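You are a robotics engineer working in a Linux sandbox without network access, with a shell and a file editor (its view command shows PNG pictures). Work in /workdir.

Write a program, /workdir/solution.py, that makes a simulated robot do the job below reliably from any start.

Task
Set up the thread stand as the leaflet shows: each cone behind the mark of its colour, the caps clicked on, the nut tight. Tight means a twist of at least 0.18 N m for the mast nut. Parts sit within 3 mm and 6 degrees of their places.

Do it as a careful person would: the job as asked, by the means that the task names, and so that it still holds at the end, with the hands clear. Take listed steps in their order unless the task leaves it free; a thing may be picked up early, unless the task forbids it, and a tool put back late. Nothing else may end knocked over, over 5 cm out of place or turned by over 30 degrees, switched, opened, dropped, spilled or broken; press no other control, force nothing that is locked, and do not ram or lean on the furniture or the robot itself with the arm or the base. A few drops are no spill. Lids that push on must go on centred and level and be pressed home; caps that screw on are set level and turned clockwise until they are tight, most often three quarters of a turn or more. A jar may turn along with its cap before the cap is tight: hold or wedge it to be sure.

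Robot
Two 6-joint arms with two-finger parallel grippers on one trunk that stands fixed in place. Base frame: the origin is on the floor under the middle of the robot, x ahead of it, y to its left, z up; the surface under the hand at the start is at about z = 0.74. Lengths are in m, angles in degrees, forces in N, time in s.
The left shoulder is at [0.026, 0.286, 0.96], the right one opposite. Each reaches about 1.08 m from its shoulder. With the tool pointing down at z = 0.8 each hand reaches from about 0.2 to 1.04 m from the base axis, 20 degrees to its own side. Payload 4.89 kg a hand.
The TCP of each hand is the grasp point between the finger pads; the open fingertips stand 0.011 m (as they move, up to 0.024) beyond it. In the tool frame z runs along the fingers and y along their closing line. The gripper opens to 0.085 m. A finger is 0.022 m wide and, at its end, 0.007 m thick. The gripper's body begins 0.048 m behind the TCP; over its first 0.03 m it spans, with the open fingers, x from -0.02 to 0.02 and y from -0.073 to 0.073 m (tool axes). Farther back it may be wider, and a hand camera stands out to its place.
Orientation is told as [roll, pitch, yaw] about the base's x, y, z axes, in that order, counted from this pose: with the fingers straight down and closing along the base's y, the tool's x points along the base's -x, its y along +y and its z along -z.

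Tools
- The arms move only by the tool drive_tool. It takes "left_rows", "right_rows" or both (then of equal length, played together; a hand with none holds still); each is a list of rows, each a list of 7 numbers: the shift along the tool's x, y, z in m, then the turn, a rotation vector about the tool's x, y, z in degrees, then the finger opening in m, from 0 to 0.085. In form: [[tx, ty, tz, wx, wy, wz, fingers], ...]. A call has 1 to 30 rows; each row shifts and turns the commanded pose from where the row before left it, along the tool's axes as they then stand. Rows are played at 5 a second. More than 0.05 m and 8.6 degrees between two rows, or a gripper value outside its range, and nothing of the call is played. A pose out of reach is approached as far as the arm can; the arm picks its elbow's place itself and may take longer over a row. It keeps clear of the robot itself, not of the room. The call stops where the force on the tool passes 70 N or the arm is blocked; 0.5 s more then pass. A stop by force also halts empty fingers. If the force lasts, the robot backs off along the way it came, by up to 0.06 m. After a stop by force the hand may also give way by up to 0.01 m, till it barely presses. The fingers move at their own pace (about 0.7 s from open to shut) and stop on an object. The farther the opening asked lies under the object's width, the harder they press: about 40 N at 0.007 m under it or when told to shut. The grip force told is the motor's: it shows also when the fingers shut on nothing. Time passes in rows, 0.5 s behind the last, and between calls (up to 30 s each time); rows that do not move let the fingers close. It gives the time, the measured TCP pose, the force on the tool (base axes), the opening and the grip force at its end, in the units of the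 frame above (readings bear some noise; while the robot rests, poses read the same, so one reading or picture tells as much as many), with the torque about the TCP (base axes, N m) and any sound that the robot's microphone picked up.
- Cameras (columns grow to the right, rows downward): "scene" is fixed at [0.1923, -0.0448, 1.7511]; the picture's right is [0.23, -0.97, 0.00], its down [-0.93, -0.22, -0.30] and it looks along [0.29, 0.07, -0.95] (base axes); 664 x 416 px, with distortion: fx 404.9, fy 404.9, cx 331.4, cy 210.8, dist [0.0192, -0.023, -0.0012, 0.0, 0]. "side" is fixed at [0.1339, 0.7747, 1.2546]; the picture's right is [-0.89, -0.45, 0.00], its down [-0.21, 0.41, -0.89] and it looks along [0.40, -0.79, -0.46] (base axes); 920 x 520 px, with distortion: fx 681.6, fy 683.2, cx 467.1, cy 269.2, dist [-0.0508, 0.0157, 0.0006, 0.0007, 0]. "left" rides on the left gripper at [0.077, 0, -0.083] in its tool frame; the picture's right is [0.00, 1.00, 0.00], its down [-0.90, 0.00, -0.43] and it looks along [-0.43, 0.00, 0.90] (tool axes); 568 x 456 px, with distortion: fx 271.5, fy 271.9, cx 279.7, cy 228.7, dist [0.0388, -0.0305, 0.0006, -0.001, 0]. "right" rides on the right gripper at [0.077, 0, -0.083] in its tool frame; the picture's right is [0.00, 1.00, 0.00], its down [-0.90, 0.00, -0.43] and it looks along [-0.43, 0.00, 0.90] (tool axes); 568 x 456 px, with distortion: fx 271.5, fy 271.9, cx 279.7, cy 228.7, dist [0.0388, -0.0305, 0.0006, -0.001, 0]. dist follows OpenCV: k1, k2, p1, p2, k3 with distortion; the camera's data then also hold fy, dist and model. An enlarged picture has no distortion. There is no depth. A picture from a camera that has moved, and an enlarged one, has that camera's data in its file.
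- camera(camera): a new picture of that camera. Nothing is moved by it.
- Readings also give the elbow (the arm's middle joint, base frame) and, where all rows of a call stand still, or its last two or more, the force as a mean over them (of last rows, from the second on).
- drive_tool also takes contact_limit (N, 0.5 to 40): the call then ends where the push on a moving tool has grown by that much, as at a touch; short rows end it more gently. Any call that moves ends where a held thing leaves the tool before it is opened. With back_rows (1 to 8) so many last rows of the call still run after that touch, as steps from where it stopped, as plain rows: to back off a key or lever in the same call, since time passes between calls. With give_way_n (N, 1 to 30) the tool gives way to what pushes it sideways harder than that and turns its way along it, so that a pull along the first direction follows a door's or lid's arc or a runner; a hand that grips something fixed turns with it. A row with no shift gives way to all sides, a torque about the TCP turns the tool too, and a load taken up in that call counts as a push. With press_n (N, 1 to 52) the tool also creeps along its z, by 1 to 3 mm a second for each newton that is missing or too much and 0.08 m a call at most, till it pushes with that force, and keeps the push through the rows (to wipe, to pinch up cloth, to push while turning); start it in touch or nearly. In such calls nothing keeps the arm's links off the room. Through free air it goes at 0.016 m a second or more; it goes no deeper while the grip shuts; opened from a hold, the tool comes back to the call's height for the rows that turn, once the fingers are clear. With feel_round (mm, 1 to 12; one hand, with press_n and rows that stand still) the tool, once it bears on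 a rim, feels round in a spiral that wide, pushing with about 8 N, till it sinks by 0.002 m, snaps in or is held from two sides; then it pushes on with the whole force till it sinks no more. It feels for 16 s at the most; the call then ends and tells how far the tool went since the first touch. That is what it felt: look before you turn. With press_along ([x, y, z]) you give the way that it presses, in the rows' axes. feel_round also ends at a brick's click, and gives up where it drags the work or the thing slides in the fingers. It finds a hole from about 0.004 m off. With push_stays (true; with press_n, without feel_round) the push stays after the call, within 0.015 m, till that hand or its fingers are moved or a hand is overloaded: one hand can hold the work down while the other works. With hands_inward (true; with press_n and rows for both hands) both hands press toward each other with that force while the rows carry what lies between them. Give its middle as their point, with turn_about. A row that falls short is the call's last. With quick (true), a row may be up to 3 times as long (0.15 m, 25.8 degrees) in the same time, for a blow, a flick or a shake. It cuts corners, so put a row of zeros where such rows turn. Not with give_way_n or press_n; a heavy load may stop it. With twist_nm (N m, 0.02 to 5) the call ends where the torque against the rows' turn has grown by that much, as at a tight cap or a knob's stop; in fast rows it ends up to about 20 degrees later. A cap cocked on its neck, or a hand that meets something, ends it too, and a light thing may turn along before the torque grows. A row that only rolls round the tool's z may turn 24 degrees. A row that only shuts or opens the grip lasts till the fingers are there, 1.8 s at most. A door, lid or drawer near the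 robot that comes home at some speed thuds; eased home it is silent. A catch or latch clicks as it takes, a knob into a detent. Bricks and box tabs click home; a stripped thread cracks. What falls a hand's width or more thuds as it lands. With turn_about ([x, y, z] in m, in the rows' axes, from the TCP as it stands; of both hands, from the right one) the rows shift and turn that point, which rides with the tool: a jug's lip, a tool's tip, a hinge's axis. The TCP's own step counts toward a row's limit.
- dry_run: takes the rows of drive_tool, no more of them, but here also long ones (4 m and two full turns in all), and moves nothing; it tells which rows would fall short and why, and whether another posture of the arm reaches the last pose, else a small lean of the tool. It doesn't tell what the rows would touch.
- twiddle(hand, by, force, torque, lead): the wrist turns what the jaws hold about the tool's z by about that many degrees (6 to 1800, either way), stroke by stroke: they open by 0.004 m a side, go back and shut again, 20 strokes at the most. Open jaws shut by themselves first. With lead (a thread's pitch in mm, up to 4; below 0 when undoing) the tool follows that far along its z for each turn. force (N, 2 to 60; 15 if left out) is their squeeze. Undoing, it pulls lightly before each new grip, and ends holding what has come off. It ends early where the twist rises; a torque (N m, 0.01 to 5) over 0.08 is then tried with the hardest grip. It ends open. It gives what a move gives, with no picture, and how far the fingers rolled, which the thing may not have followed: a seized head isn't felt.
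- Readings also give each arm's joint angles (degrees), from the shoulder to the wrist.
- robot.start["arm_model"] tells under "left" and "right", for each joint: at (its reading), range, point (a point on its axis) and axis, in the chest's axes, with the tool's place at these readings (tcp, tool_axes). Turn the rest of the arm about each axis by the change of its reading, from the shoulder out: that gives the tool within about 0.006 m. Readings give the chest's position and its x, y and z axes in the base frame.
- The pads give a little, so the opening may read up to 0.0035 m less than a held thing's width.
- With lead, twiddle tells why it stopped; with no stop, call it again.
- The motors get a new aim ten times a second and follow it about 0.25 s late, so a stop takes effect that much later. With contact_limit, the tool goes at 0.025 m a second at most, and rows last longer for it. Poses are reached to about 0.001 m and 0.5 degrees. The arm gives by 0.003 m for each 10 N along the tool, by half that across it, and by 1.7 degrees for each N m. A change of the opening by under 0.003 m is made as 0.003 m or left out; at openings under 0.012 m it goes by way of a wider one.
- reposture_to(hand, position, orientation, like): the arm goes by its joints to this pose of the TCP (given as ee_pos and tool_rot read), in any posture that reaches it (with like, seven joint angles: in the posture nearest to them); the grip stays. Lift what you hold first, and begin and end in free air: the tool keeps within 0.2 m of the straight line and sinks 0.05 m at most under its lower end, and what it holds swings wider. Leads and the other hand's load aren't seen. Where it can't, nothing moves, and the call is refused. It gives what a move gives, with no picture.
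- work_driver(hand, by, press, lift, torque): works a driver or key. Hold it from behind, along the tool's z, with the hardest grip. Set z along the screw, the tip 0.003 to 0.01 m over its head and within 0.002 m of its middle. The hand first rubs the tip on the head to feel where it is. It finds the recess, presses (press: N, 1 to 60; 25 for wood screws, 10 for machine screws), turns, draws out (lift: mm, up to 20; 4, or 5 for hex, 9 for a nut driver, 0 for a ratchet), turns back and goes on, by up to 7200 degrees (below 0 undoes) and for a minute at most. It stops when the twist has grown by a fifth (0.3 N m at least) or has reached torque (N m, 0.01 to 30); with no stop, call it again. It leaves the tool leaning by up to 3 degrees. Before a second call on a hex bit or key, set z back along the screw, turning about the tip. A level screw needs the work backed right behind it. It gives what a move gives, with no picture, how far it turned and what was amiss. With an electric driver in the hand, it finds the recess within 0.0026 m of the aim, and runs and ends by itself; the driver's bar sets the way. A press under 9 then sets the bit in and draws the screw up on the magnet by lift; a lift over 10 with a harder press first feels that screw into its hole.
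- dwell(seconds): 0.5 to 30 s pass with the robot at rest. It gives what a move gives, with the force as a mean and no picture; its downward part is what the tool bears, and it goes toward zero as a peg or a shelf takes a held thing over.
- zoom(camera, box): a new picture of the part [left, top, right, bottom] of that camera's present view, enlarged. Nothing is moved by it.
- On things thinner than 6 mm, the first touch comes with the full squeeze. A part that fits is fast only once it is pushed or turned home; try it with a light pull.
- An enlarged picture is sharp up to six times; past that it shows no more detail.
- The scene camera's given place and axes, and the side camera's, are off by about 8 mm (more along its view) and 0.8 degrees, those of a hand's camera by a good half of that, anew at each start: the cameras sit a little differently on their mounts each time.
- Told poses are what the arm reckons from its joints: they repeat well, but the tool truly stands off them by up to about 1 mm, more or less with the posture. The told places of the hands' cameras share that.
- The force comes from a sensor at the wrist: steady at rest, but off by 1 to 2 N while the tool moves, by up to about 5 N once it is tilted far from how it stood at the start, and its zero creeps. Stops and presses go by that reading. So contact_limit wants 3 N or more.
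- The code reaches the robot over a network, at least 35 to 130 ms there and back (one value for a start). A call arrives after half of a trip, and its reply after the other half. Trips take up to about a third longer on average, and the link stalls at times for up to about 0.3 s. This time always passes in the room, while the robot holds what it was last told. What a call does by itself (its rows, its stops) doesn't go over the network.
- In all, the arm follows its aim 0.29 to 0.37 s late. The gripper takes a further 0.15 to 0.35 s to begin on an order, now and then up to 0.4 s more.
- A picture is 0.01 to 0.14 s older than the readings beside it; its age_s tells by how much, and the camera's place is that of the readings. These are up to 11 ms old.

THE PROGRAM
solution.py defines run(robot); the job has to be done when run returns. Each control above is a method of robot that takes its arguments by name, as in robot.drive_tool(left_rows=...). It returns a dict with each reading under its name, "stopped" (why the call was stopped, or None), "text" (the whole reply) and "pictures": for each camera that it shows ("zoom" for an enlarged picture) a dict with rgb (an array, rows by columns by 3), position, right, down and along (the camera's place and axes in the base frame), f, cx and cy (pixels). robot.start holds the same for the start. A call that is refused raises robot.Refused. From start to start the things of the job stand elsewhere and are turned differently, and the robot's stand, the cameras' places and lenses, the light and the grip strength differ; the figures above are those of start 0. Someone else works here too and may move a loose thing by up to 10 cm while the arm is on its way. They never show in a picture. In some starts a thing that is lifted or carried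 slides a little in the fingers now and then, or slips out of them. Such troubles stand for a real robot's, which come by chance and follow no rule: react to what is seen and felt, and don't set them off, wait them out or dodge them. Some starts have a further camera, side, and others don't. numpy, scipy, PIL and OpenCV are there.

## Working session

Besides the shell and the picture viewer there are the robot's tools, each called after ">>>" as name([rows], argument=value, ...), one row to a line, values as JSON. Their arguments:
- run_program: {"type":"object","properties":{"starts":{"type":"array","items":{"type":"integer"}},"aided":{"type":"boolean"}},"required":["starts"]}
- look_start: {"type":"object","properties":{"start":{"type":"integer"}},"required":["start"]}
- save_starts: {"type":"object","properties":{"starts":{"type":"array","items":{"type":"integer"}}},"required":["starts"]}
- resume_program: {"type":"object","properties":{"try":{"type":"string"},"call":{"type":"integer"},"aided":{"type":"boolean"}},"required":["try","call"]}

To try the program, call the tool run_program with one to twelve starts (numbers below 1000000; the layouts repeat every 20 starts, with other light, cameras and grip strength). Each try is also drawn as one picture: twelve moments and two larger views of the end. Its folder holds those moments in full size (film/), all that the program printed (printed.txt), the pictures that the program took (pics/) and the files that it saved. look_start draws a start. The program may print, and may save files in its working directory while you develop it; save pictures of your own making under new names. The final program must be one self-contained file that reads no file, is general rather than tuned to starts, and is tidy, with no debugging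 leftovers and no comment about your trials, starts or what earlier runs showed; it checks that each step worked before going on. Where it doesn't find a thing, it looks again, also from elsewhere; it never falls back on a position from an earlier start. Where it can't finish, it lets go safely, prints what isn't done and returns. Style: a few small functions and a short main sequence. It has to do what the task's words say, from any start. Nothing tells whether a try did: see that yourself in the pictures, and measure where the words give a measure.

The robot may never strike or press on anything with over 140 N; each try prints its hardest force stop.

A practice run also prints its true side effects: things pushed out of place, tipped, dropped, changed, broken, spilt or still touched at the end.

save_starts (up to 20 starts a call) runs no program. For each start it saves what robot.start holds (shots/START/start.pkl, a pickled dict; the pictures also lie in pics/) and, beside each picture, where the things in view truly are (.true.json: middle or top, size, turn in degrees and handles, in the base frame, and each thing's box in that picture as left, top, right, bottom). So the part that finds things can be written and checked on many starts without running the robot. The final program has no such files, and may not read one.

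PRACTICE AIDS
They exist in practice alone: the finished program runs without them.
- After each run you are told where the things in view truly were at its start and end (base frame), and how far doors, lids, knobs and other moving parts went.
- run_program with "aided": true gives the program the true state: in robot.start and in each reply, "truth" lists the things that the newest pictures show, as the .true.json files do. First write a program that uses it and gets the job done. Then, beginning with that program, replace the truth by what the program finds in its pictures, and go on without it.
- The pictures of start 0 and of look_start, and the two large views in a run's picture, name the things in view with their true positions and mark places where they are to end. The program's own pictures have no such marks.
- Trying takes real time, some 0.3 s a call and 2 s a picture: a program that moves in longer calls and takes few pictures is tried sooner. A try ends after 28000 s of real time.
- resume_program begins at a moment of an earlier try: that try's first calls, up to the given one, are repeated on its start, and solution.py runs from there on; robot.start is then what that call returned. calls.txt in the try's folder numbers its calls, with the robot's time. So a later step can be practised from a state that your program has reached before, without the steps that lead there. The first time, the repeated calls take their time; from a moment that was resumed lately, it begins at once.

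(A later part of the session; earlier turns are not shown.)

```bash
cd /workdir && grep -m1 -A75 "STEP 19" runs/026_start58/log.txt | sed 's/  */ /g; s/, /,/g' | cut -c1-235 | tail -62
```

```text
[477|850s] drive r 3 t 755.7 [0.7824,-0.1158,0.7831] [0.0,-0.2,0.0] F [-0.1,0.5,0.1] gap 0.0382 0.0 Tq [-0.07,-0.03,0.02] 
[478|851s] drive r 1 {'contact_limit': 5} t 757.1 [0.7826,-0.1155,0.7681] [0.0,-0.2,0.0] F [0.1,1.1,0.1] gap 0.0382 0.0 Tq [-0.13,0.0,0.01] 
[479|853s] drive r 1 t 759.2 [0.7827,-0.1154,0.7682] [-0.2,0.2,0.0] F [0.3,0.8,-0.1] gap 0.0263 32.0 Tq [-0.09,0.05,0.01] 
[479|853s] > enter right nut
[480|858s] drive r 23 t 764.6 [0.6817,0.0365,0.9925] [-0.1,0.3,-88.2] F [0.0,0.7,0.1] gap 0.0263 31.4 Tq [-0.12,0.0,0.0] 
[481|859s] fit stand share 0.74 (676.1,71.8,740.3|[ -0. 0. -84.9]) d (-0.7,3.2,-0.0|[-0. 0. 3.2])
[482|861s] fit nut share 0.82 (681.6,37.0,964.9|[ 0. 0.2 -88.2]) d (-0.0,-0.1,0.0|[-0. 0.1 0. ])
[482|861s] fit nut share 0.79 (681.5,37.3,965.2|[ 0.2 0.5 -88.2]) d (-0.3,-0.1,0.4|[-0.1 0.4 0. ])
[482|861s] fit nut share 0.81 (681.5,37.3,965.2|[ 0.1 0.5 -88.2]) d (-0.3,-0.1,0.4|[-0.2 0.3 -0. ])
[483|862s] fit stud share 0.42 (679.7,71.7,950.4|[ -0.2 -0.2 -86.3]) d (0.5,-4.5,0.0|[ 0. -0.2 -1.4])
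[484|864s] drive r 4 t 766.8 [0.6842,0.0717,0.9931] [0.1,-0.1,-88.2] F [0.3,0.6,-0.7] gap 0.0263 31.8 Tq [-0.09,0.04,-0.01] 
[484|864s] off goal [ 0. -0.5 -0.8] [-0.2 -0.1 -0.1]
[485|865s] drive r 3 t 768.2 [0.684,0.0727,0.9823] [0.1,-0.1,-88.2] F [0.3,0.7,-0.4] gap 0.0263 31.8 Tq [-0.08,0.01,-0.01] 
[486|866s] drive r 1 {'contact_limit': 4} t 769.6 [0.6837,0.0726,0.9666] [0.1,-0.1,-88.2] F [0.2,0.7,-0.5] gap 0.0263 31.8 Tq [-0.1,0.02,0.01] 
[487|868s] drive r 1 t 771.0 [0.6837,0.0726,0.9666] [0.1,-0.1,-88.2] F [0.3,0.9,-0.1] gap 0.0385 0.1 Tq [-0.14,0.02,0.0] heard: thud
[488|869s] drive r 4 t 772.6 [0.6838,0.0722,1.0167] [0.1,-0.1,-88.2] F [-0.1,0.6,-0.6] gap 0.0385 0.0 Tq [-0.07,-0.03,-0.01] 
[488|869s] > screw_down right left nut
[489|870s] drive r 3 t 773.9 [0.6836,0.0724,1.0076] [0.1,-0.1,-88.2] F [-0.1,0.8,-0.1] gap 0.0385 0.1 Tq [-0.12,-0.01,0.0] 
[490|879s] drive l 17 t 778.1 [0.6668,0.1987,0.9401] [-0.2,-50.1,-83.0] F [-2.1,4.1,1.3] gap 0.0601 0.6 Tq [-0.13,-0.17,0.13] 
[490|879s] off goal [-1. -0.5 0.3] [-0.1 0.1 -0.5]
[491|888s] drive l 1 t 779.5 [0.6666,0.1991,0.9403] [-0.2,-50.1,-82.6] F [-2.6,3.5,1.2] gap 0.022 0.6 Tq [-0.05,-0.2,0.2] 
[492|900s] drive r 1 t 781.2 [0.6836,0.0732,1.0075] [0.1,-0.1,-88.2] F [-0.1,1.0,-0.4] gap 0.0356 0.1 Tq [-0.12,-0.02,0.0] 
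[493|916s] drive r 9 t 783.9 [0.6835,0.0727,1.0071] [-0.1,0.0,112.2] F [-0.3,0.9,-0.2] gap 0.0356 0.0 Tq [-0.11,-0.04,0.01] 
[494|923s] drive r 3 t 785.2 [0.6844,0.0729,0.9678] [-0.2,-0.1,112.1] F [-0.1,0.5,0.0] gap 0.0356 0.1 Tq [-0.06,-0.01,0.01] 
[495|931s] drive r 1 t 786.8 [0.6844,0.0729,0.9678] [-0.2,-0.1,112.1] F [0.1,0.1,0.1] gap 0.0 23.6 Tq [0.0,0.03,0.01] 
[496|939s] drive r 1 t 788.6 [0.6844,0.0729,0.9679] [-0.2,-0.1,112.1] F [0.1,0.5,0.0] gap 0.0382 0.0 Tq [-0.07,0.02,0.01] 
[497|947s] drive l 1 t 790.2 [0.6667,0.1987,0.9402] [-0.2,-50.1,-82.5] F [-2.7,2.8,1.0] gap 0.0601 0.1 Tq [-0.17,-0.28,0.29] 
[498|952s] drive l 4 t 791.7 [0.6622,0.2363,0.9722] [-0.2,-50.1,-82.5] F [-1.9,0.6,-0.6] gap 0.0601 0.1 Tq [-0.11,-0.2,0.19] 
[499|953s] drive l 4 t 793.4 [0.6624,0.2366,1.0501] [-0.2,-50.1,-82.5] F [-2.9,1.9,-0.9] gap 0.0601 0.0 Tq [-0.25,-0.28,0.28] 
[500|955s] drive l 14 t 796.9 [0.4201,0.4809,1.0999] [0.1,-0.1,-0.1] F [0.6,0.9,1.2] gap 0.0853 0.1 Tq [-0.13,0.06,0.02] 
[500|955s] off goal [ 0.1 0.9 -0.1] [ 0.1 -0.1 -0.1]
[501|955s] drive r 4 t 798.5 [0.6842,0.0728,1.017] [-0.2,-0.1,112.1] F [0.0,1.0,-0.8] gap 0.0382 0.1 Tq [-0.14,0.0,-0.01] 
[501|955s] SETBACK the nut is not on the stud
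[501|955s] PRINT Setback: the nut is not on the stud
[502|956s] drive l 3 t 799.9 [0.4203,0.4808,1.0999] [0.1,-0.1,-0.1] F [0.2,1.1,1.3] gap 0.0853 0.1 Tq [-0.17,0.0,0.01] 
[503|956s] drive r 3 t 801.3 [0.6842,0.0729,1.0171] [-0.2,-0.1,112.1] F [0.1,0.7,-1.0] gap 0.0382 0.0 Tq [-0.1,0.01,-0.02] 
[503|956s] ==== STEP 19 nut try 1 loose: rac66,-20
[503|956s] > search nut
[504|957s] drive r 3 t 802.6 [0.6845,0.0727,1.0499] [-0.2,-0.1,112.1] F [-0.3,0.4,-0.9] gap 0.0382 0.1 Tq [-0.05,-0.06,-0.01] 
[505|959s] drive r 17 t 806.8 [0.4191,-0.4791,1.1008] [-0.2,0.1,0.0] F [0.5,0.7,-0.6] gap 0.0853 0.2 Tq [-0.09,0.09,-0.01] 
[505|959s] off goal [-0.9 0.9 0.8] [-0.2 0.1 0. ]
[506|959s] drive l 5 t 808.6 [0.3846,0.3511,1.1006] [0.0,10.1,-0.1] F [0.0,0.8,1.5] gap 0.0853 0.0 Tq [-0.13,-0.04,0.05] 
[508|961s] drive l 7 t 810.9 [0.5859,0.3401,1.0997] [0.0,0.2,-0.2] F [-1.7,0.9,0.4] gap 0.0853 0.2 Tq [-0.14,-0.26,0.02] 
[508|961s] off goal [ 0.8 -0.5 -0.3] [ 0. 0.2 -0.2]
[510|963s] drive l 7 t 813.1 [0.7645,0.3617,1.1001] [-0.3,-0.3,0.4] F [-0.4,1.3,0.2] gap 0.0853 0.0 Tq [-0.21,-0.08,0.0] 
[510|963s] off goal [-0.6 1.1 0.1] [-0.3 -0.3 0.4]
[512|966s] drive l 11 t 816.2 [0.5841,0.021,1.1001] [0.0,0.0,0.0] F [0.3,1.4,0.7] gap 0.0853 0.1 Tq [-0.21,0.03,0.02] 
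[512|966s] off goal [-1. 0.4 0.1] [0. 0. 0.]
[514|968s] drive l 6 t 818.2 [0.4154,0.0208,1.0997] [0.0,0.0,0.0] F [0.5,1.0,0.4] gap 0.0853 0.1 Tq [-0.14,0.03,0.04] 
[515|970s] fit stand share 0.79 (630.9,62.7,740.3|[ -0. 0. -90.9]) d (-0.2,0.3,-0.0|[-0. 0. -0.1])
[516|974s] drive l 3 t 823.4 [0.4156,0.0208,1.0997] [0.0,0.0,0.0] F [0.5,0.9,0.4] gap 0.0853 0.0 Tq [-0.12,0.04,0.04] 
[517|976s] drive l 13 t 826.8 [0.4209,0.4794,1.1015] [-0.1,0.0,0.0] F [-0.5,0.8,0.2] gap 0.0853 0.1 Tq [-0.13,-0.11,0.01] 
[517|976s] off goal [ 0.9 -0.6 1.5] [-0.1 0. 0. ]
[518|977s] drive r 6 t 828.8 [0.3854,-0.3099,1.1004] [0.0,9.8,0.0] F [0.2,0.3,-0.7] gap 0.0853 0.1 Tq [-0.02,0.01,0.02] 
[520|979s] drive r 7 t 831.1 [0.5855,-0.2996,1.0996] [0.1,0.1,0.0] F [-0.4,0.7,-0.7] gap 0.0853 0.1 Tq [-0.11,-0.06,0.0] 
[522|981s] drive r 7 t 833.3 [0.7644,-0.3204,1.0992] [0.1,0.2,0.0] F [-0.5,0.3,0.0] gap 0.0853 0.1 Tq [-0.04,-0.08,0.01] 
[522|981s] off goal [-0.7 -1. -0.8] [ 0.1 0.2 -0. ]
[524|983s] drive r 11 t 836.4 [0.5858,0.0217,1.099] [-0.1,0.1,0.0] F [0.5,0.2,-1.1] gap 0.0853 0.0 Tq [-0.02,0.05,0.01] 
[524|983s] off goal [ 0.7 1.1 -1. ] [-0.1 0.1 0. ]
[526|985s] drive r 6 t 838.5 [0.4151,0.0202,1.0998] [0.0,-0.1,-0.1] F [-0.1,0.9,-1.1] gap 0.0853 0.0 Tq [-0.11,-0.01,0.0] 
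[528|991s] drive r 3 t 843.5 [0.4151,0.0203,1.0998] [0.0,-0.1,0.0] F [0.2,1.3,-0.9] gap 0.0853 0.0 Tq [-0.18,0.03,0.0] 
[529|993s] drive r 14 t 847.1 [0.4194,-0.48,1.0999] [0.0,-0.1,0.0] F [0.1,0.9,-0.5] gap 0.0853 0.0 Tq [-0.11,0.01,-0.01] 
```

View /workdir/runs/026_start58/film.png

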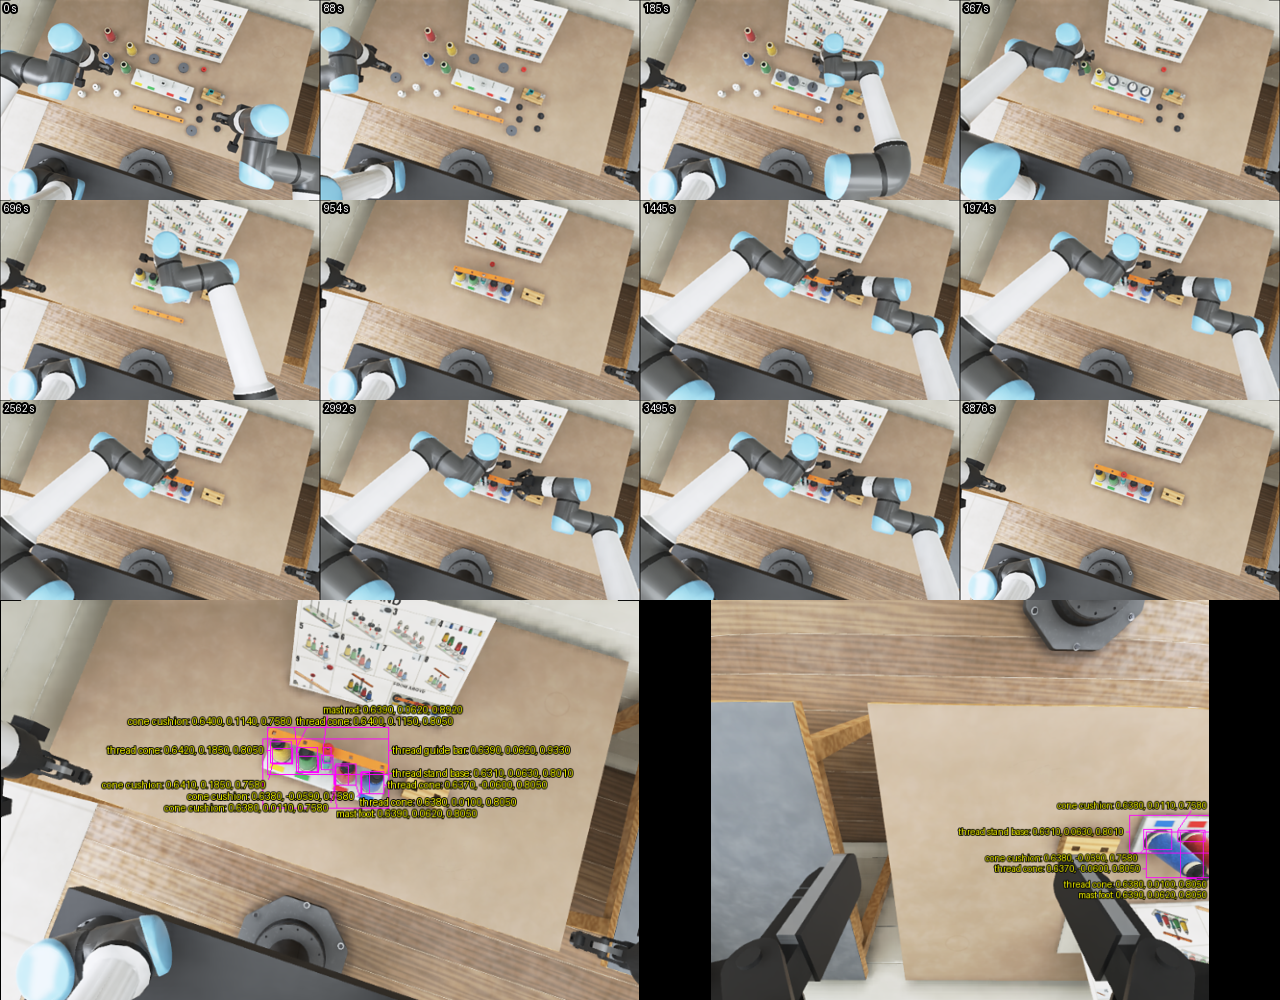

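```bash
cd /workdir && for s in 58 57 59 42; do echo == $s; grep -E "fit stand|STEP.*try|SETBACK" runs/026_start$s/log.txt | sed 's/  */ /g; s/ loose.*//' | awk '/STEP/{s=$4" "$5" t"$NF; next} /SETBACK/{print; next} {print s, $0}' | cut -c1-150 | awk -v RS='\n' '/SETBACK/ || $0 ~ /^1[1-9]/' | head -34; done
```

```text
== 58
[248|399s] SETBACK no red cone where it seemed to be
11 blue t0 [307|481s] fit stand share 0.88 (631.6,63.0,740.2|[ -0. 0. -91.1]) d (-0.3,0.5,-0.0|[ 0. -0. -0.3])
12 cap t0 [326|511s] fit stand share 0.97 (630.8,62.4,740.1|[ -0. 0. -90.8]) d (0.6,-0.8,-0.1|[0. 0. 0.3])
13 cap t0 [349|558s] fit stand share 0.97 (630.7,62.5,740.3|[ -0. 0. -90.7]) d (-0.1,-0.1,0.2|[0. 0. 0.1])
14 cap t0 [370|603s] fit stand share 0.94 (630.8,63.3,740.4|[ -0. 0. -90.8]) d (-0.8,0.1,0.1|[-0. -0. -0.1])
15 cap t0 [391|651s] fit stand share 0.91 (630.4,63.0,740.3|[ -0. 0. -90.8]) d (0.2,-0.4,-0.1|[ 0. -0. 0.])
16 mast t0 [413|703s] fit stand share 0.95 (630.6,63.0,740.3|[ -0. 0. -90.8]) d (0.0,0.2,0.0|[-0. -0. 0.])
17 mast t0 [435|750s] fit stand share 0.96 (630.7,63.2,740.3|[ -0. 0. -90.7]) d (-0.1,0.1,-0.0|[0. 0. 0.])
18 guide t0 [458|804s] fit stand share 0.99 (631.1,63.0,740.3|[ -0. 0. -90.8]) d (0.1,0.5,-0.0|[-0. 0. -0.])
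19 nut t0 [472|844s] fit stand share 0.69 (672.9,71.0,740.3|[ -0. 0. -88.1]) d (-2.7,-0.7,0.0|[-0. -0. 1.6])
19 nut t0 [481|859s] fit stand share 0.74 (676.1,71.8,740.3|[ -0. 0. -84.9]) d (-0.7,3.2,-0.0|[-0. 0. 3.2])
[501|955s] SETBACK the nut is not on the stud
19 nut t1 [515|970s] fit stand share 0.79 (630.9,62.7,740.3|[ -0. 0. -90.9]) d (-0.2,0.3,-0.0|[-0. 0. -0.1])
19 nut t1 [532|997s] fit stand share 0.59 (682.7,62.3,740.3|[ -0. 0. -89.3]) d (2.2,-5.2,-0.0|[-0. 0. 0.1])
19 nut t1 [541|1011s] fit stand share 0.76 (685.6,62.1,740.3|[ -0. 0. -88.4]) d (0.3,2.9,-0.0|[-0. -0. 0.9])
[561|1036s] SETBACK the nut is not on the stud
19 nut t2 [575|1049s] fit stand share 0.57 (630.2,62.4,740.3|[ -0. 0. -90.7]) d (1.1,-0.4,-0.0|[ 0. 0. -0.1])
19 nut t2 [575|1052s] fit stand share 0.74 (679.9,55.2,740.3|[ -0. 0. -89.1]) d (-1.5,-2.2,-0.0|[ 0. 0. -0.6])
19 nut t2 [575|1053s] fit stand share 0.76 (630.8,62.7,740.3|[ -0. 0. -90.9]) d (0.6,-0.9,-0.0|[0. 0. 0.3])
19 nut t2 [591|1077s] fit stand share 0.59 (677.2,65.7,740.2|[ -0. 0. -93.8]) d (-1.5,-4.9,-0.0|[-0. -0. -0.9])
19 nut t2 [618|1124s] fit stand share 0.68 (682.8,66.7,740.2|[ -0. 0. -93.4]) d (-1.3,5.6,-0.0|[0. 0. 0.4])
[638|1155s] SETBACK the nut is not on the stud
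19 nut t3 [652|1169s] fit stand share 0.61 (631.1,63.0,740.2|[ -0. 0. -90.8]) d (-0.9,0.9,-0.0|[-0. -0. 0.6])
19 nut t3 [652|1171s] fit stand share 0.64 (677.6,51.8,740.2|[ -0. 0. -90.7]) d (0.5,-4.4,0.0|[ 0. 0. -0.3])
19 nut t3 [652|1172s] fit stand share 0.78 (630.9,62.7,740.2|[ -0. 0. -90.8]) d (-0.3,0.2,-0.0|[0. 0. 0.1])
[705|1254s] SETBACK no nut where it seemed to be
19 nut t4 [744|1305s] fit stand share 1.0 (631.0,62.5,740.2|[ -0. 0. -90.8]) d (0.2,0.1,-0.0|[0. 0. 0.])
[880|2641s] SETBACK the nut does not get tight
[1011|3534s] SETBACK the nut does not get tight
[1142|4647s] SETBACK the nut does not get tight
[1273|5623s] SETBACK the nut does not get tight
[1404|6702s] SETBACK the nut does not get tight
[1535|7851s] SETBACK the nut does not get tight
[1666|8820s] SETBACK the nut does not get tight
== 57
11 blue t0 [286|461s] fit stand share 0.87 (522.1,-129.5,740.5|[ -0. 0. -90.1]) d (-0.3,-0.6,0.1|[-0. -0. 0.])
12 cap t0 [305|487s] fit stand share 0.94 (522.3,-130.7,740.6|[ -0. 0. -90.]) d (1.2,0.2,0.1|[-0. 0. 0.])
[310|495s] SETBACK the cap missed the pin
12 cap t1 [314|500s] fit stand share 0.91 (522.0,-130.6,740.6|[ -0. 0. -90.1]) d (-0.1,-0.2,0.0|[-0. -0. -0.])
13 cap t0 [335|543s] fit stand share 0.97 (522.3,-130.5,740.7|[ -0. 0. -90.]) d (-0.1,0.2,0.1|[-0. -0. 0.1])
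[340|551s] SETBACK the cap missed the pin
13 cap t1 [344|555s] fit stand share 0.97 (522.6,-130.4,740.6|[ -0. 0. -90.]) d (-0.1,0.3,-0.1|[ 0. -0. -0.])
14 cap t0 [365|602s] fit stand share 0.96 (521.9,-130.0,740.7|[ -0. -0. -90.]) d (-0.4,-0.7,0.1|[ 0. -0. 0.])
15 cap t0 [386|647s] fit stand share 0.91 (521.5,-130.3,740.7|[ -0. -0. -89.6]) d (0.3,-0.4,-0.0|[0. 0. 0.3])
[391|655s] SETBACK the cap missed the pin
15 cap t1 [395|665s] fit stand share 0.89 (522.1,-130.3,740.7|[ -0. -0. -90.]) d (-0.0,0.5,-0.0|[-0. -0. -0.3])
16 mast t0 [419|756s] fit stand share 0.95 (522.6,-130.5,740.7|[ -0. -0. -90.]) d (0.2,0.5,-0.0|[ 0. -0. -0.])
17 mast t0 [441|810s] fit stand share 0.98 (522.6,-130.4,740.7|[ -0. -0. -90.]) d (-0.1,0.0,0.0|[-0. -0. 0.])
18 guide t0 [464|861s] fit stand share 0.89 (524.8,-131.2,740.7|[ -0. -0. -90.6]) d (0.9,2.2,0.0|[-0. -0. -0.6])
19 nut t0 [478|904s] fit stand share 0.69 (571.3,-128.1,740.7|[ -0. -0. -91.2]) d (0.5,-3.6,0.0|[-0. 0. 1.3])
19 nut t0 [487|919s] fit stand share 0.81 (577.5,-130.0,740.7|[ -0. -0. -90.7]) d (1.8,6.3,-0.0|[-0. 0. 0.5])
[508|994s] SETBACK the nut is not on the stud
19 nut t1 [522|1010s] fit stand share 0.78 (522.1,-130.5,740.7|[ -0. -0. -90.1]) d (0.9,-0.1,-0.0|[ 0. 0. -0.2])
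19 nut t1 [586|1107s] fit stand share 0.93 (522.4,-130.0,740.7|[ -0. -0. -90.1]) d (-0.5,0.3,0.0|[-0. -0. 0.])
== 59
11 blue t0 [273|446s] fit stand share 0.88 (475.3,-38.5,740.3|[ -0. -0. -94.9]) d (-1.1,-0.4,0.0|[-0. -0. 0.2])
[289|468s] SETBACK no cap where it seemed to be
12 cap t1 [303|484s] fit stand share 0.8 (516.7,-47.9,740.4|[ -0. -0. -94.2]) d (0.8,-3.4,0.0|[ 0. -0. -1.8])
12 cap t1 [316|502s] fit stand share 0.9 (476.2,-39.0,740.4|[ -0. -0. -95.1]) d (-0.1,0.5,0.0|[0. 0. 0.4])
12 cap t1 [316|505s] fit stand share 0.69 (522.9,-30.7,740.4|[ -0. -0. -97.7]) d (0.1,-0.2,0.0|[-0. 0. 0.3])
12 cap t1 [316|507s] fit stand share 0.9 (475.1,-39.1,740.4|[ -0. -0. -95.]) d (-0.2,1.4,-0.0|[ 0. -0. -0.])
12 cap t1 [330|537s] fit stand share 0.84 (474.9,-39.3,740.4|[ -0. -0. -95.4]) d (0.3,-0.2,0.0|[ 0. 0. -0.4])
13 cap t0 [351|584s] fit stand share 0.98 (475.5,-39.4,740.4|[ -0. -0. -95.]) d (-0.0,0.5,-0.0|[0. 0. 0.4])
14 cap t0 [372|632s] fit stand share 0.92 (475.4,-39.1,740.5|[ -0. -0. -95.1]) d (-0.3,-0.1,0.1|[ 0. 0. -0.1])
[388|671s] SETBACK the left arm was held up
15 cap t1 [459|763s] fit stand share 0.9 (475.7,-38.5,740.4|[ -0. -0. -95.1]) d (-0.5,0.2,-0.1|[ 0. -0. -0.])
16 mast t0 [480|811s] fit stand share 0.94 (475.8,-38.4,740.4|[ -0. -0. -95.1]) d (-0.2,0.1,0.0|[0. 0. 0.])
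17 mast t0 [501|869s] fit stand share 0.99 (476.0,-38.6,740.5|[ -0. -0. -95.]) d (0.2,0.2,0.0|[-0. 0. 0.])
18 guide t0 [522|922s] fit stand share 0.91 (475.9,-38.9,740.5|[ -0. -0. -95.1]) d (0.3,-0.1,0.0|[-0. 0. -0.])
19 nut t0 [534|955s] fit stand share 0.74 (524.8,-30.5,740.5|[ 0. -0. -97.5]) d (-1.0,-4.1,0.0|[ 0. -0. 0.1])
19 nut t0 [543|967s] fit stand share 0.77 (528.9,-38.0,740.5|[ 0. -0. -97.]) d (6.8,5.1,-0.0|[-0. 0. 0.6])
[563|993s] SETBACK the nut is not on the stud
19 nut t1 [577|1005s] fit stand share 0.81 (476.1,-40.1,740.4|[ 0. -0. -94.8]) d (0.2,-1.8,-0.0|[0. 0. 0.3])
19 nut t1 [577|1008s] fit stand share 0.75 (523.1,-37.7,740.4|[ 0. -0. -96.9]) d (-4.0,-3.3,-0.0|[ 0. -0. 0.])
19 nut t1 [577|1009s] fit stand share 0.71 (475.4,-39.2,740.4|[ 0. -0. -95.]) d (1.2,1.5,-0.0|[ 0. 0. -0.1])
19 nut t1 [590|1026s] fit stand share 0.73 (519.4,-49.9,740.4|[ 0. -0. -94.8]) d (1.2,-3.4,-0.0|[ 0. -0. 1.4])
19 nut t1 [590|1027s] fit stand share 0.75 (475.7,-38.8,740.4|[ 0. -0. -95.1]) d (1.8,0.3,-0.0|[ 0. 0. -0.2])
[603|1040s] SETBACK a cap is in the way
[607|1044s] SETBACK a nut is in the way
19 nut t2 [621|1059s] fit stand share 0.69 (521.1,-46.2,740.4|[ 0. -0. -93.7]) d (0.1,1.2,-0.0|[-0. -0. -0.2])
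19 nut t2 [621|1060s] fit stand share 0.71 (475.4,-39.2,740.4|[ 0. -0. -95.]) d (-1.6,-0.6,-0.0|[-0. -0. 0.7])
19 nut t2 [633|1075s] fit stand share 0.77 (522.1,-38.9,740.4|[ 0. -0. -93.4]) d (-5.6,1.5,-0.0|[-0. -0. 0.1])
19 nut t2 [633|1077s] fit stand share 0.74 (475.8,-39.1,740.3|[ 0. -0. -95.1]) d (-0.8,-1.4,-0.0|[0. 0. 0.3])
[640|1088s] SETBACK a cap is in the way
[643|1092s] SETBACK no cap where it seemed to be
19 nut t3 [669|1121s] fit stand share 0.85 (524.1,-29.6,740.3|[ 0. -0. -97.5]) d (0.2,-6.5,0.0|[ 0. 0. -1.7])
19 nut t3 [669|1122s] fit stand share 0.54 (475.4,-38.9,740.3|[ 0. -0. -95.1]) d (0.5,0.5,0.0|[-0. 0. 0.4])
19 nut t3 [669|1123s] fit stand share 0.8 (475.8,-39.1,740.3|[ 0. -0. -95.1]) d (0.7,0.9,-0.0|[0. 0. 0.5])
[680|1136s] SETBACK a cap is in the way
== 42
11 blue t0 [314|458s] fit stand share 0.85 (471.2,69.8,740.4|[ -0. 0. -89.7]) d (-0.8,-1.0,0.1|[-0. -0. 0.5])
12 cap t0 [335|483s] fit stand share 0.82 (470.9,68.0,740.5|[ -0. 0. -89.9]) d (1.8,-0.3,0.1|[-0. 0. -0.2])
[340|491s] SETBACK the cap missed the pin
12 cap t1 [344|498s] fit stand share 0.83 (472.1,68.4,740.5|[ -0. 0. -89.3]) d (-0.3,1.2,0.0|[-0. -0. 0.6])
13 cap t0 [367|571s] fit stand share 0.98 (471.0,68.1,740.5|[ -0. 0. -89.9]) d (0.3,-1.0,0.0|[-0. -0. -0.5])
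14 cap t0 [388|613s] fit stand share 0.89 (470.6,68.6,740.5|[ -0. 0. -90.]) d (-0.5,-0.5,-0.0|[-0. -0. -0.1])
15 cap t0 [409|659s] fit stand share 0.92 (471.3,68.9,740.5|[ -0. 0. -90.5]) d (-0.3,0.7,0.0|[-0. -0. -0.5])
16 mast t0 [430|704s] fit stand share 0.97 (470.7,68.0,740.5|[ -0. 0. -89.9]) d (0.9,-0.6,0.0|[ 0. -0. 0.6])
17 mast t0 [451|749s] fit stand share 0.96 (470.7,67.7,740.6|[ -0. 0. -89.9]) d (0.3,-0.0,0.0|[-0. -0. 0.])
18 guide t0 [476|800s] fit stand share 0.93 (471.8,68.7,740.7|[ -0. 0. -90.2]) d (-0.9,1.2,0.1|[-0. -0. -0.3])
[505|855s] SETBACK the right arm was held up
[512|862s] SETBACK the right arm was held up
[545|872s] SETBACK the right arm was held up
[578|883s] SETBACK the right arm was held up
[611|894s] SETBACK the right arm was held up
[644|906s] SETBACK the right arm was held up
[677|916s] SETBACK the right arm was held up
[710|926s] SETBACK the right arm was held up
[743|936s] SETBACK the right arm was held up
[776|945s] SETBACK the right arm was held up
[809|954s] SETBACK the right arm was held up
[842|964s] SETBACK the right arm was held up
[875|973s] SETBACK the right arm was held up
[908|981s] SETBACK the right arm was held up
[939|989s] SETBACK the right arm was held up
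[972|997s] SETBACK the right arm was held up
[1005|1006s] SETBACK the right arm was held up
[1038|1016s] SETBACK the right arm was held up
[1071|1024s] SETBACK the right arm was held up
[1104|1034s] SETBACK the right arm was held up
[1137|1043s] SETBACK the right arm was held up
[1170|1052s] SETBACK the right arm was held up
[1203|1062s] SETBACK the right arm was held up
[1236|1071s] SETBACK the right arm was held up
```

```bash
cd /workdir && grep -m1 -A60 "STEP 19" runs/026_start42/log.txt | sed 's/  */ /g; s/, /,/g' | cut -c1-300 | tail -38 | head -30; echo; awk '/STEP 19 nut try 4/{f=1} f' runs/026_start58/log.txt | grep -A85 -m1 "> pick" | sed 's/  */ /g; s/, /,/g' | cut -c1-200 | grep -v "off goal" | grep -v hyp | head -70
```

```text
[503|853s] drive r 30 t 744.0 [0.3404,0.3655,0.8284] [-0.4,20.1,90.0] F [0.9,-1.7,0.0] gap 0.0268 24.6 Tq [0.23,0.15,-0.07] right hand out of reach,approached as far as the arm can: row 28 (row 28: joint 3 at its end (1 is at the shoulder); short by 0.011 m and 0.0 degrees)
[504|854s] drive r 3 t 744.8 [0.3411,0.3666,0.8251] [-0.5,19.9,90.0] F [0.5,-1.1,0.2] gap 0.0268 24.0 Tq [0.15,0.11,-0.05] right hand out of reach,approached as far as the arm can: row 1 (row 1: joint 3 at its end (1 is at the shoulder); short by 0.008 m and 0.0 degrees)
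[505|855s] drive r 3 t 745.9 [0.3415,0.3669,0.8236] [-0.1,19.7,90.1] F [1.2,-1.1,-0.3] gap 0.0268 24.5 Tq [0.15,0.2,-0.07] right hand out of reach,approached as far as the arm can: row 1 (row 1: joint 3 at its end (1 is at the shoulder); short by 0.006 m and 1.0 degrees)
[505|855s] SETBACK the right arm was held up
[505|855s] PRINT Setback: the right arm was held up
[506|856s] drive l 3 t 747.2 [0.4199,0.48,1.0997] [-0.1,0.0,0.2] F [0.5,0.3,-0.2] gap 0.0853 0.1 Tq [-0.05,0.07,0.01] 
[507|858s] drive r 7 t 749.3 [0.318,0.2975,1.0054] [-0.2,19.7,90.0] F [0.7,-0.2,-0.6] gap 0.0268 24.9 Tq [-0.02,0.15,-0.05] 
[507|858s] off goal [-1. 0.2 0.5] [ 0. -0.1 -0.1]
[507|858s] ==== STEP 19 nut try 1 loose: rac51,-19
[507|858s] > put_down right 
[508|859s] dry right hand would fall short: row 3 (row 3: joint 3 at its end (1 is at the shoulder); short by 0.013 m and 0.0 degrees; no clear posture reaches the l
[510|860s] drive r 3 t 750.7 [0.3154,0.2893,1.0237] [-0.2,19.7,90.0] F [0.6,-1.6,-0.1] gap 0.0268 24.6 Tq [0.22,0.14,-0.05] right hand out of reach,approached as far as the arm can: row 1 (row 1: the arm would meet the other arm; short by 0.012 m and 0.0 degrees)
[511|861s] drive r 3 t 751.6 [0.3154,0.2895,1.0235] [-0.2,19.7,90.0] F [0.8,-1.3,0.1] gap 0.0268 24.9 Tq [0.18,0.16,-0.07] right hand out of reach,approached as far as the arm can: row 1 (row 1: the arm would meet the other arm; short by 0.012 m and 0.0 degrees)
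[512|862s] drive r 3 t 752.5 [0.3154,0.2895,1.0236] [-0.2,19.7,90.0] F [1.0,-1.4,-0.2] gap 0.0268 24.6 Tq [0.19,0.2,-0.08] right hand out of reach,approached as far as the arm can: row 1 (row 1: the arm would meet the other arm; short by 0.013 m and 0.0 degrees)
[512|862s] SETBACK the right arm was held up
[512|862s] PRINT Setback: the right arm was held up
[513|863s] drive l 3 t 753.8 [0.4199,0.48,1.0997] [-0.1,0.0,0.2] F [0.4,0.2,-0.3] gap 0.0853 0.0 Tq [-0.04,0.05,0.01] 
[514|864s] drive r 3 t 755.1 [0.3154,0.2895,1.0236] [-0.2,19.7,90.0] F [1.0,-1.4,0.0] gap 0.0268 24.5 Tq [0.18,0.19,-0.08] 
[514|864s] ==== STEP 19 nut try 2 loose: rac51,-19
[514|864s] > put_down right 
[515|865s] dry right hand would fall short: row 2,5 (row 2: the arm would meet the other arm; short by 0.0 m and 17.0 degrees; no clear posture reaches the last pos
[516|865s] dry right hand would fall short: row 2 (row 2: the arm would meet the other arm; short by 0.0 m and 17.0 degrees; another posture of the arm reaches the l
[517|865s] dry right hand would fall short: row 2 (row 2: the arm would meet the other arm; short by 0.0 m and 17.0 degrees; another posture of the arm reaches the l
[518|865s] dry right hand would fall short: row 2 (row 2: the arm would meet the other arm; short by 0.0 m and 17.0 degrees; another posture of the arm reaches the l
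[519|865s] dry right hand would fall short: row 2 (row 2: the arm would meet the other arm; short by 0.0 m and 17.0 degrees; another posture of the arm reaches the l
[520|866s] dry right hand would fall short: row 2 (row 2: the arm would meet the other arm; short by 0.0 m and 17.0 degrees; another posture of the arm reaches the l
[521|866s] dry right hand would fall short: row 2 (row 2: the arm would meet the other arm; short by 0.0 m and 17.0 degrees; another posture of the arm reaches the l
[522|866s] dry right hand would fall short: row 2 (row 2: the arm would meet the other arm; short by 0.0 m and 17.0 degrees; another posture of the arm reaches the l
[523|866s] dry right hand would fall short: row 2 (row 2: the arm would meet the other arm; short by 0.0 m and 17.0 degrees; another posture of the arm reaches the l
[524|866s] dry right hand would fall short: row 2 (row 2: the arm would meet the other arm; short by 0.0 m and 17.0 degrees; another posture of the arm reaches the l

[733|1289s] > pick left nut nut
[734|1291s] drive l 14 t 1233.9 [0.7318,0.4204,0.9993] [0.1,0.0,0.1] F [-0.6,1.1,0.8] gap 0.085 0.1 Tq [-0.2,-0.09,0.02] 
[736|1293s] fit nut share 0.76 (731.5,421.0,739.9|[0. 0. 0.]) d (-0.4,0.2,-0.1|[0. 0. 0.])
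[736|1293s] fit nut share 0.78 (731.6,421.1,752.2|[-179.5 -7.5 -2.8]) d (-0.6,-0.4,0.2|[0.2 1.8 1.2])
[736|1294s] measured nut 15 hub [731.5 421. 746.1] tilt 0.0 head -57.7 TRUE {'name': 'cone cushion','centre': [0.641,0.185,0.758],'size': [0.054,0.054,0.009],'yaw': 70.0,'tilt': 0,'foot_top_z': [0.754
[737|1295s] grip [0.1 0. 0.04] crowd 0 0.9s
[738|1297s] drive l 9 t 1240.0 [0.7312,0.4198,0.7932] [0.1,0.0,0.0] F [0.2,0.9,1.7] gap 0.0385 0.1 Tq [-0.15,0.02,0.04] 
[739|1298s] fit nut share 0.79 (731.0,421.0,739.4|[0. 0. 0.]) d (-0.5,-0.0,-0.5|[-0. -0. -0.])
[739|1298s] measured nut 1 hub [731. 421. 745.6] tilt 0.0 head -63.6 TRUE {'name': 'cone cushion','centre': [0.641,0.185,0.758],'size': [0.054,0.054,0.009],'yaw': 70.0,'tilt': 0,'foot_top_z': [0.754,0
[740|1298s] drive l 3 t 1241.5 [0.7313,0.4208,0.7816] [-0.4,-0.2,0.1] F [-0.8,0.8,1.4] gap 0.0385 0.2 Tq [-0.14,-0.14,0.03] 
[741|1299s] drive l 1 {'contact_limit': 5} t 1242.8 [0.7313,0.4208,0.7679] [0.1,0.0,0.0] F [0.1,0.8,1.1] gap 0.0385 0.0 Tq [-0.13,-0.02,0.02] 
[742|1300s] drive l 1 t 1244.9 [0.7313,0.4207,0.7676] [0.1,0.0,0.0] F [0.1,0.3,0.9] gap 0.0266 32.3 Tq [-0.07,-0.01,0.02] 
[742|1300s] > enter left nut
[743|1304s] drive l 23 t 1250.3 [0.6381,0.0282,0.9924] [-0.1,0.0,-91.0] F [-0.7,0.6,0.8] gap 0.0266 32.5 Tq [-0.11,-0.12,0.01] 
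[744|1305s] fit stand share 1.0 (631.0,62.5,740.2|[ -0. 0. -90.8]) d (0.2,0.1,-0.0|[0. 0. 0.])
[745|1306s] fit nut share 0.66 (638.0,28.4,964.0|[ 0.1 0.2 -91. ]) d (0.1,-0.1,-0.2|[0. 0.2 0. ])
[745|1306s] fit nut share 0.77 (637.9,27.2,962.3|[ 0.5 0.9 -91. ]) d (1.3,-0.1,-1.9|[-0.2 0.9 0. ])
[745|1306s] fit nut share 0.71 (638.1,28.8,963.8|[ 11. 10.7 -90.5]) d (-0.3,0.0,-0.3|[ 0.2 13.8 -0. ])
[746|1307s] fit stud share 0.97 (639.1,62.6,950.6|[ -0.5 0.5 -94.6]) d (-0.2,0.1,0.4|[-0.6 0. -3.8])
[747|1308s] drive l 4 t 1252.6 [0.6395,0.0642,0.9971] [0.2,-0.9,-91.0] F [-0.7,0.6,0.6] gap 0.0266 32.2 Tq [-0.13,-0.11,0.01] 
[748|1309s] drive l 3 t 1254.0 [0.6383,0.064,0.9846] [0.2,-1.0,-91.0] F [-0.6,1.4,1.7] gap 0.0266 32.5 Tq [-0.21,-0.11,0.02] 
[749|1310s] drive l 1 {'contact_limit': 4} t 1255.3 [0.6383,0.0639,0.9694] [0.2,-0.9,-91.0] F [0.3,1.6,1.0] gap 0.0266 31.8 Tq [-0.25,0.01,0.0] 
[750|1313s] drive l 1 t 1256.7 [0.6383,0.0639,0.9695] [0.2,-0.9,-91.0] F [0.2,1.1,1.2] gap 0.0389 0.0 Tq [-0.17,0.0,0.0] 
[751|1313s] drive l 4 t 1258.3 [0.6382,0.0639,1.0195] [0.2,-0.9,-91.0] F [-0.5,0.7,0.1] gap 0.0389 0.0 Tq [-0.13,-0.11,0.01] 
[751|1313s] > screw_down left right nut
[752|1314s] drive l 3 t 1259.7 [0.6392,0.0624,1.0074] [-0.1,0.1,-91.0] F [0.2,1.4,0.7] gap 0.0389 0.0 Tq [-0.23,0.01,0.04] 
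[753|1316s] drive r 18 t 1264.1 [0.6424,-0.0646,0.9403] [-0.1,-50.1,91.7] F [-0.4,0.5,-0.8] gap 0.0605 0.2 Tq [0.01,-0.03,-0.03] 
[754|1322s] drive r 1 t 1265.7 [0.6425,-0.0647,0.9403] [-0.1,-50.1,91.7] F [-0.3,0.5,-0.6] gap 0.0223 0.0 Tq [-0.02,-0.02,-0.01] 
[755|1332s] drive l 1 t 1267.3 [0.6393,0.0624,1.0075] [-0.1,0.1,-91.0] F [-0.6,1.2,0.7] gap 0.0349 0.0 Tq [-0.19,-0.09,0.02] 
[756|1345s] drive l 9 t 1269.9 [0.6394,0.0623,1.0076] [0.0,0.0,112.2] F [0.0,1.2,0.5] gap 0.0349 0.1 Tq [-0.19,-0.02,0.03] 
[757|1352s] drive l 3 t 1271.3 [0.6389,0.063,0.9666] [0.0,0.0,112.2] F [0.7,0.6,0.8] gap 0.0349 0.0 Tq [-0.11,0.06,0.01] 
[758|1357s] drive l 1 t 1272.6 [0.6389,0.0629,0.9667] [0.0,0.0,112.2] F [0.6,0.8,1.1] gap 0.0259 33.3 Tq [-0.15,0.04,0.02] 
[759|1375s] drive l 10 {'twist_nm': 0.1} t 1275.5 [0.6391,0.0628,0.9666] [-0.1,0.0,-112.5] F [-0.2,0.3,3.4] gap 0.0259 33.0 Tq [-0.05,-0.07,0.03] 
[760|1381s] drive l 1 t 1276.9 [0.6391,0.0628,0.9653] [-0.1,0.0,-112.0] F [-0.5,0.4,0.9] gap 0.0353 0.0 Tq [-0.08,-0.08,0.0] 
[761|1382s] drive l 10 t 1279.7 [0.6391,0.0626,0.9655] [0.0,0.0,111.8] F [-0.3,1.4,1.9] gap 0.0353 0.0 Tq [-0.22,-0.06,0.01] 
[762|1383s] drive l 3 t 1281.1 [0.639,0.0626,0.9676] [0.0,0.0,111.8] F [0.0,0.9,0.8] gap 0.0353 0.0 Tq [-0.16,-0.01,0.03] 
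[763|1388s] drive l 1 t 1282.4 [0.639,0.0626,0.9677] [0.0,0.0,112.1] F [0.1,0.8,0.4] gap 0.0266 32.9 Tq [-0.14,-0.01,0.02] 
[764|1411s] drive l 10 {'twist_nm': 0.1} t 1285.6 [0.6391,0.0623,0.9675] [-0.1,-0.1,-112.0] F [0.3,0.5,3.0] gap 0.0266 32.3 Tq [-0.11,0.0,0.0] 
[765|1419s] drive l 1 t 1287.0 [0.639,0.0623,0.9665] [-0.1,-0.1,-112.2] F [-0.6,0.5,0.8] gap 0.0356 0.0 Tq [-0.08,-0.1,0.02] 
[766|1434s] drive l 10 t 1289.9 [0.6391,0.0622,0.9667] [0.1,0.1,112.1] F [-0.1,0.8,1.1] gap 0.0356 0.1 Tq [-0.15,-0.03,0.02] 
[767|1435s] drive l 3 t 1291.2 [0.6391,0.0621,0.9666] [0.1,0.1,112.1] F [-0.1,0.9,0.7] gap 0.0356 0.2 Tq [-0.15,-0.05,0.02] 
[768|1440s] drive l 1 t 1292.8 [0.639,0.0621,0.9667] [0.1,0.1,112.1] F [0.1,1.3,1.2] gap 0.0259 33.1 Tq [-0.22,-0.02,0.01] 
[769|1462s] drive l 10 {'twist_nm': 0.1} t 1295.6 [0.6392,0.062,0.9666] [0.0,0.1,-112.1] F [0.7,0.9,3.4] gap 0.0259 32.3 Tq [-0.14,0.07,0.04] 
[770|1471s] drive l 1 t 1297.0 [0.6393,0.0623,0.9655] [0.0,0.1,-112.0] F [-0.2,0.9,0.5] gap 0.0353 0.1 Tq [-0.15,-0.03,0.02] 
[771|1476s] drive l 10 t 1299.8 [0.6393,0.0622,0.9657] [0.2,0.0,112.0] F [-0.3,0.2,0.7] gap 0.0353 0.0 Tq [-0.05,-0.05,0.02] 
[772|1479s] drive l 3 t 1301.1 [0.6387,0.0631,0.9668] [-0.3,0.0,112.0] F [-0.6,0.6,0.6] gap 0.0353 0.0 Tq [-0.09,-0.1,0.02] 
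[773|1486s] drive l 1 t 1302.5 [0.6387,0.0631,0.9669] [-0.3,0.0,112.0] F [-0.8,0.5,0.6] gap 0.0266 32.4 Tq [-0.09,-0.14,0.01] 
[774|1510s] drive l 10 {'twist_nm': 0.1} t 1305.3 [0.6385,0.0628,0.9667] [0.2,0.1,-112.2] F [-0.8,1.3,4.3] gap 0.0266 32.7 Tq [-0.17,-0.08,0.03] 
[775|1519s] drive l 1 t 1306.7 [0.6386,0.0628,0.9659] [0.2,0.1,-111.9] F [0.0,0.4,1.5] gap 0.0356 0.1 Tq [-0.07,-0.02,0.02] 
[776|1522s] drive l 10 t 1309.4 [0.6388,0.0626,0.9664] [0.0,-0.3,111.7] F [0.0,1.4,0.6] gap 0.0356 0.0 Tq [-0.22,-0.01,0.01] 
```

```bash
cd /workdir && grep -m1 -A30 "STEP 19" runs/026_start42/log.txt | sed 's/  */ /g; s/, /,/g' | cut -c1-260 | grep -v "off goal"; ls runs/026_start58/pics | sed -n '1,3p'; ls runs/026_start58/*nut.jpg | tail -8; grep -n "fit nut\|fit stud" runs/026_start58/log.txt | head -0; ls runs/026_start58/pics | wc -l
```

```text
[486|829s] ==== STEP 19 nut try 0 loose: rac51,-19 nut55,-6
[486|829s] > take nut
[487|830s] drive l 3 t 716.2 [0.4813,0.0688,1.0504] [-0.1,0.3,-90.5] F [-0.1,-0.2,-0.4] gap 0.0325 0.0 Tq [0.04,0.0,0.01] 
[488|832s] drive l 14 t 719.7 [0.4226,0.4812,1.0991] [-0.1,0.0,-0.3] F [0.1,0.0,-0.1] gap 0.0853 0.0 Tq [-0.02,-0.01,0.02] 
[489|833s] drive l 3 t 721.0 [0.4196,0.4796,1.0999] [-0.1,0.0,0.2] F [0.6,-0.1,0.4] gap 0.0853 0.1 Tq [0.02,0.09,0.02] 
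[489|833s] > pick right nut nut
[490|834s] drive r 17 t 725.1 [0.5487,-0.0569,0.9988] [-0.1,-0.2,0.3] F [0.1,-1.2,1.1] gap 0.0848 0.1 Tq [0.16,0.05,-0.02] 
[491|835s] drive r 3 t 726.4 [0.5524,-0.0571,1.0002] [-0.1,-0.2,0.3] F [1.6,-0.9,0.6] gap 0.0853 0.0 Tq [0.1,0.26,-0.02] 
[493|837s] fit nut share 0.71 (550.2,-58.0,740.5|[-0. 0. -0.]) d (-0.8,-0.4,0.6|[-0. 0. -0.])
[493|837s] measured nut 1 hub [550.2 -58. 746.7] tilt 0.0 head 28.4 TRUE {'name': 'cone cushion','centre': [0.48,-0.053,0.758],'size': [0.054,0.054,0.009],'yaw': -46.0,'tilt': 0,'foot_top_z': [0.754,0.763]}
[494|838s] grip [ 0.3 20. 0.04] crowd 4 0.8s
[495|839s] drive r 11 t 730.9 [0.561,-0.0581,0.7962] [0.1,20.3,0.2] F [0.8,-1.4,0.3] gap 0.0385 0.0 Tq [0.15,0.1,-0.09] 
[496|840s] fit nut share 0.85 (551.4,-56.8,742.2|[-0. -0. -0.]) d (1.1,1.2,1.7|[-0. -0. -0.])
[496|840s] measured nut 1 hub [551.4 -56.8 748.5] tilt 0.0 head 109.6 TRUE {'name': 'cone cushion','centre': [0.48,-0.053,0.758],'size': [0.054,0.054,0.009],'yaw': -46.0,'tilt': 0,'foot_top_z': [0.754,0.763]}
[497|841s] drive r 3 t 732.5 [0.5593,-0.0559,0.7884] [-0.2,19.9,0.1] F [1.9,-1.7,0.0] gap 0.0385 0.0 Tq [0.22,0.29,-0.11] 
[498|841s] drive r 1 {'contact_limit': 5} t 733.8 [0.5552,-0.0568,0.7722] [-0.2,19.9,0.1] F [1.1,-1.4,-0.3] gap 0.0385 0.0 Tq [0.17,0.2,-0.11] 
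[499|843s] drive r 1 t 735.9 [0.5553,-0.0569,0.7722] [0.1,20.3,0.2] F [1.2,-1.0,-0.4] gap 0.0268 25.1 Tq [0.12,0.21,-0.09] 
[499|843s] > put_down right 
[500|844s] dry right hand would fall short: row 6 (row 6: joint 3 at its end (1 is at the shoulder); short by 0.013 m and 0.0 degrees; no clear posture reaches the l
[502|845s] drive r 3 t 737.7 [0.555,-0.0571,0.8018] [0.1,20.3,0.2] F [0.6,-1.2,-0.7] gap 0.0268 24.6 Tq [0.16,0.14,-0.1] 
[503|853s] drive r 30 t 744.0 [0.3404,0.3655,0.8284] [-0.4,20.1,90.0] F [0.9,-1.7,0.0] gap 0.0268 24.6 Tq [0.23,0.15,-0.07] right hand out of reach,approached as far as the arm can: row 28 (row 28: joint 3 at its end (1 is at the shoulder); short by 0.011 m an
[504|854s] drive r 3 t 744.8 [0.3411,0.3666,0.8251] [-0.5,19.9,90.0] F [0.5,-1.1,0.2] gap 0.0268 24.0 Tq [0.15,0.11,-0.05] right hand out of reach,approached as far as the arm can: row 1 (row 1: joint 3 at its end (1 is at the shoulder); short by 0.008 m and 0
[505|855s] drive r 3 t 745.9 [0.3415,0.3669,0.8236] [-0.1,19.7,90.1] F [1.2,-1.1,-0.3] gap 0.0268 24.5 Tq [0.15,0.2,-0.07] right hand out of reach,approached as far as the arm can: row 1 (row 1: joint 3 at its end (1 is at the shoulder); short by 0.006 m and 1
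[505|855s] SETBACK the right arm was held up
[505|855s] PRINT Setback: the right arm was held up
[506|856s] drive l 3 t 747.2 [0.4199,0.48,1.0997] [-0.1,0.0,0.2] F [0.5,0.3,-0.2] gap 0.0853 0.1 Tq [-0.05,0.07,0.01] 
[507|858s] drive r 7 t 749.3 [0.318,0.2975,1.0054] [-0.2,19.7,90.0] F [0.7,-0.2,-0.6] gap 0.0268 24.9 Tq [-0.02,0.15,-0.05] 
000_left.json
000_left.png
000_right.json
runs/026_start58/f680nut.jpg
runs/026_start58/f687nut.jpg
runs/026_start58/f691nut.jpg
runs/026_start58/f698nut.jpg
runs/026_start58/f705nut.jpg
runs/026_start58/f736nut.jpg
runs/026_start58/f739nut.jpg
runs/026_start58/f745nut.jpg
496
```

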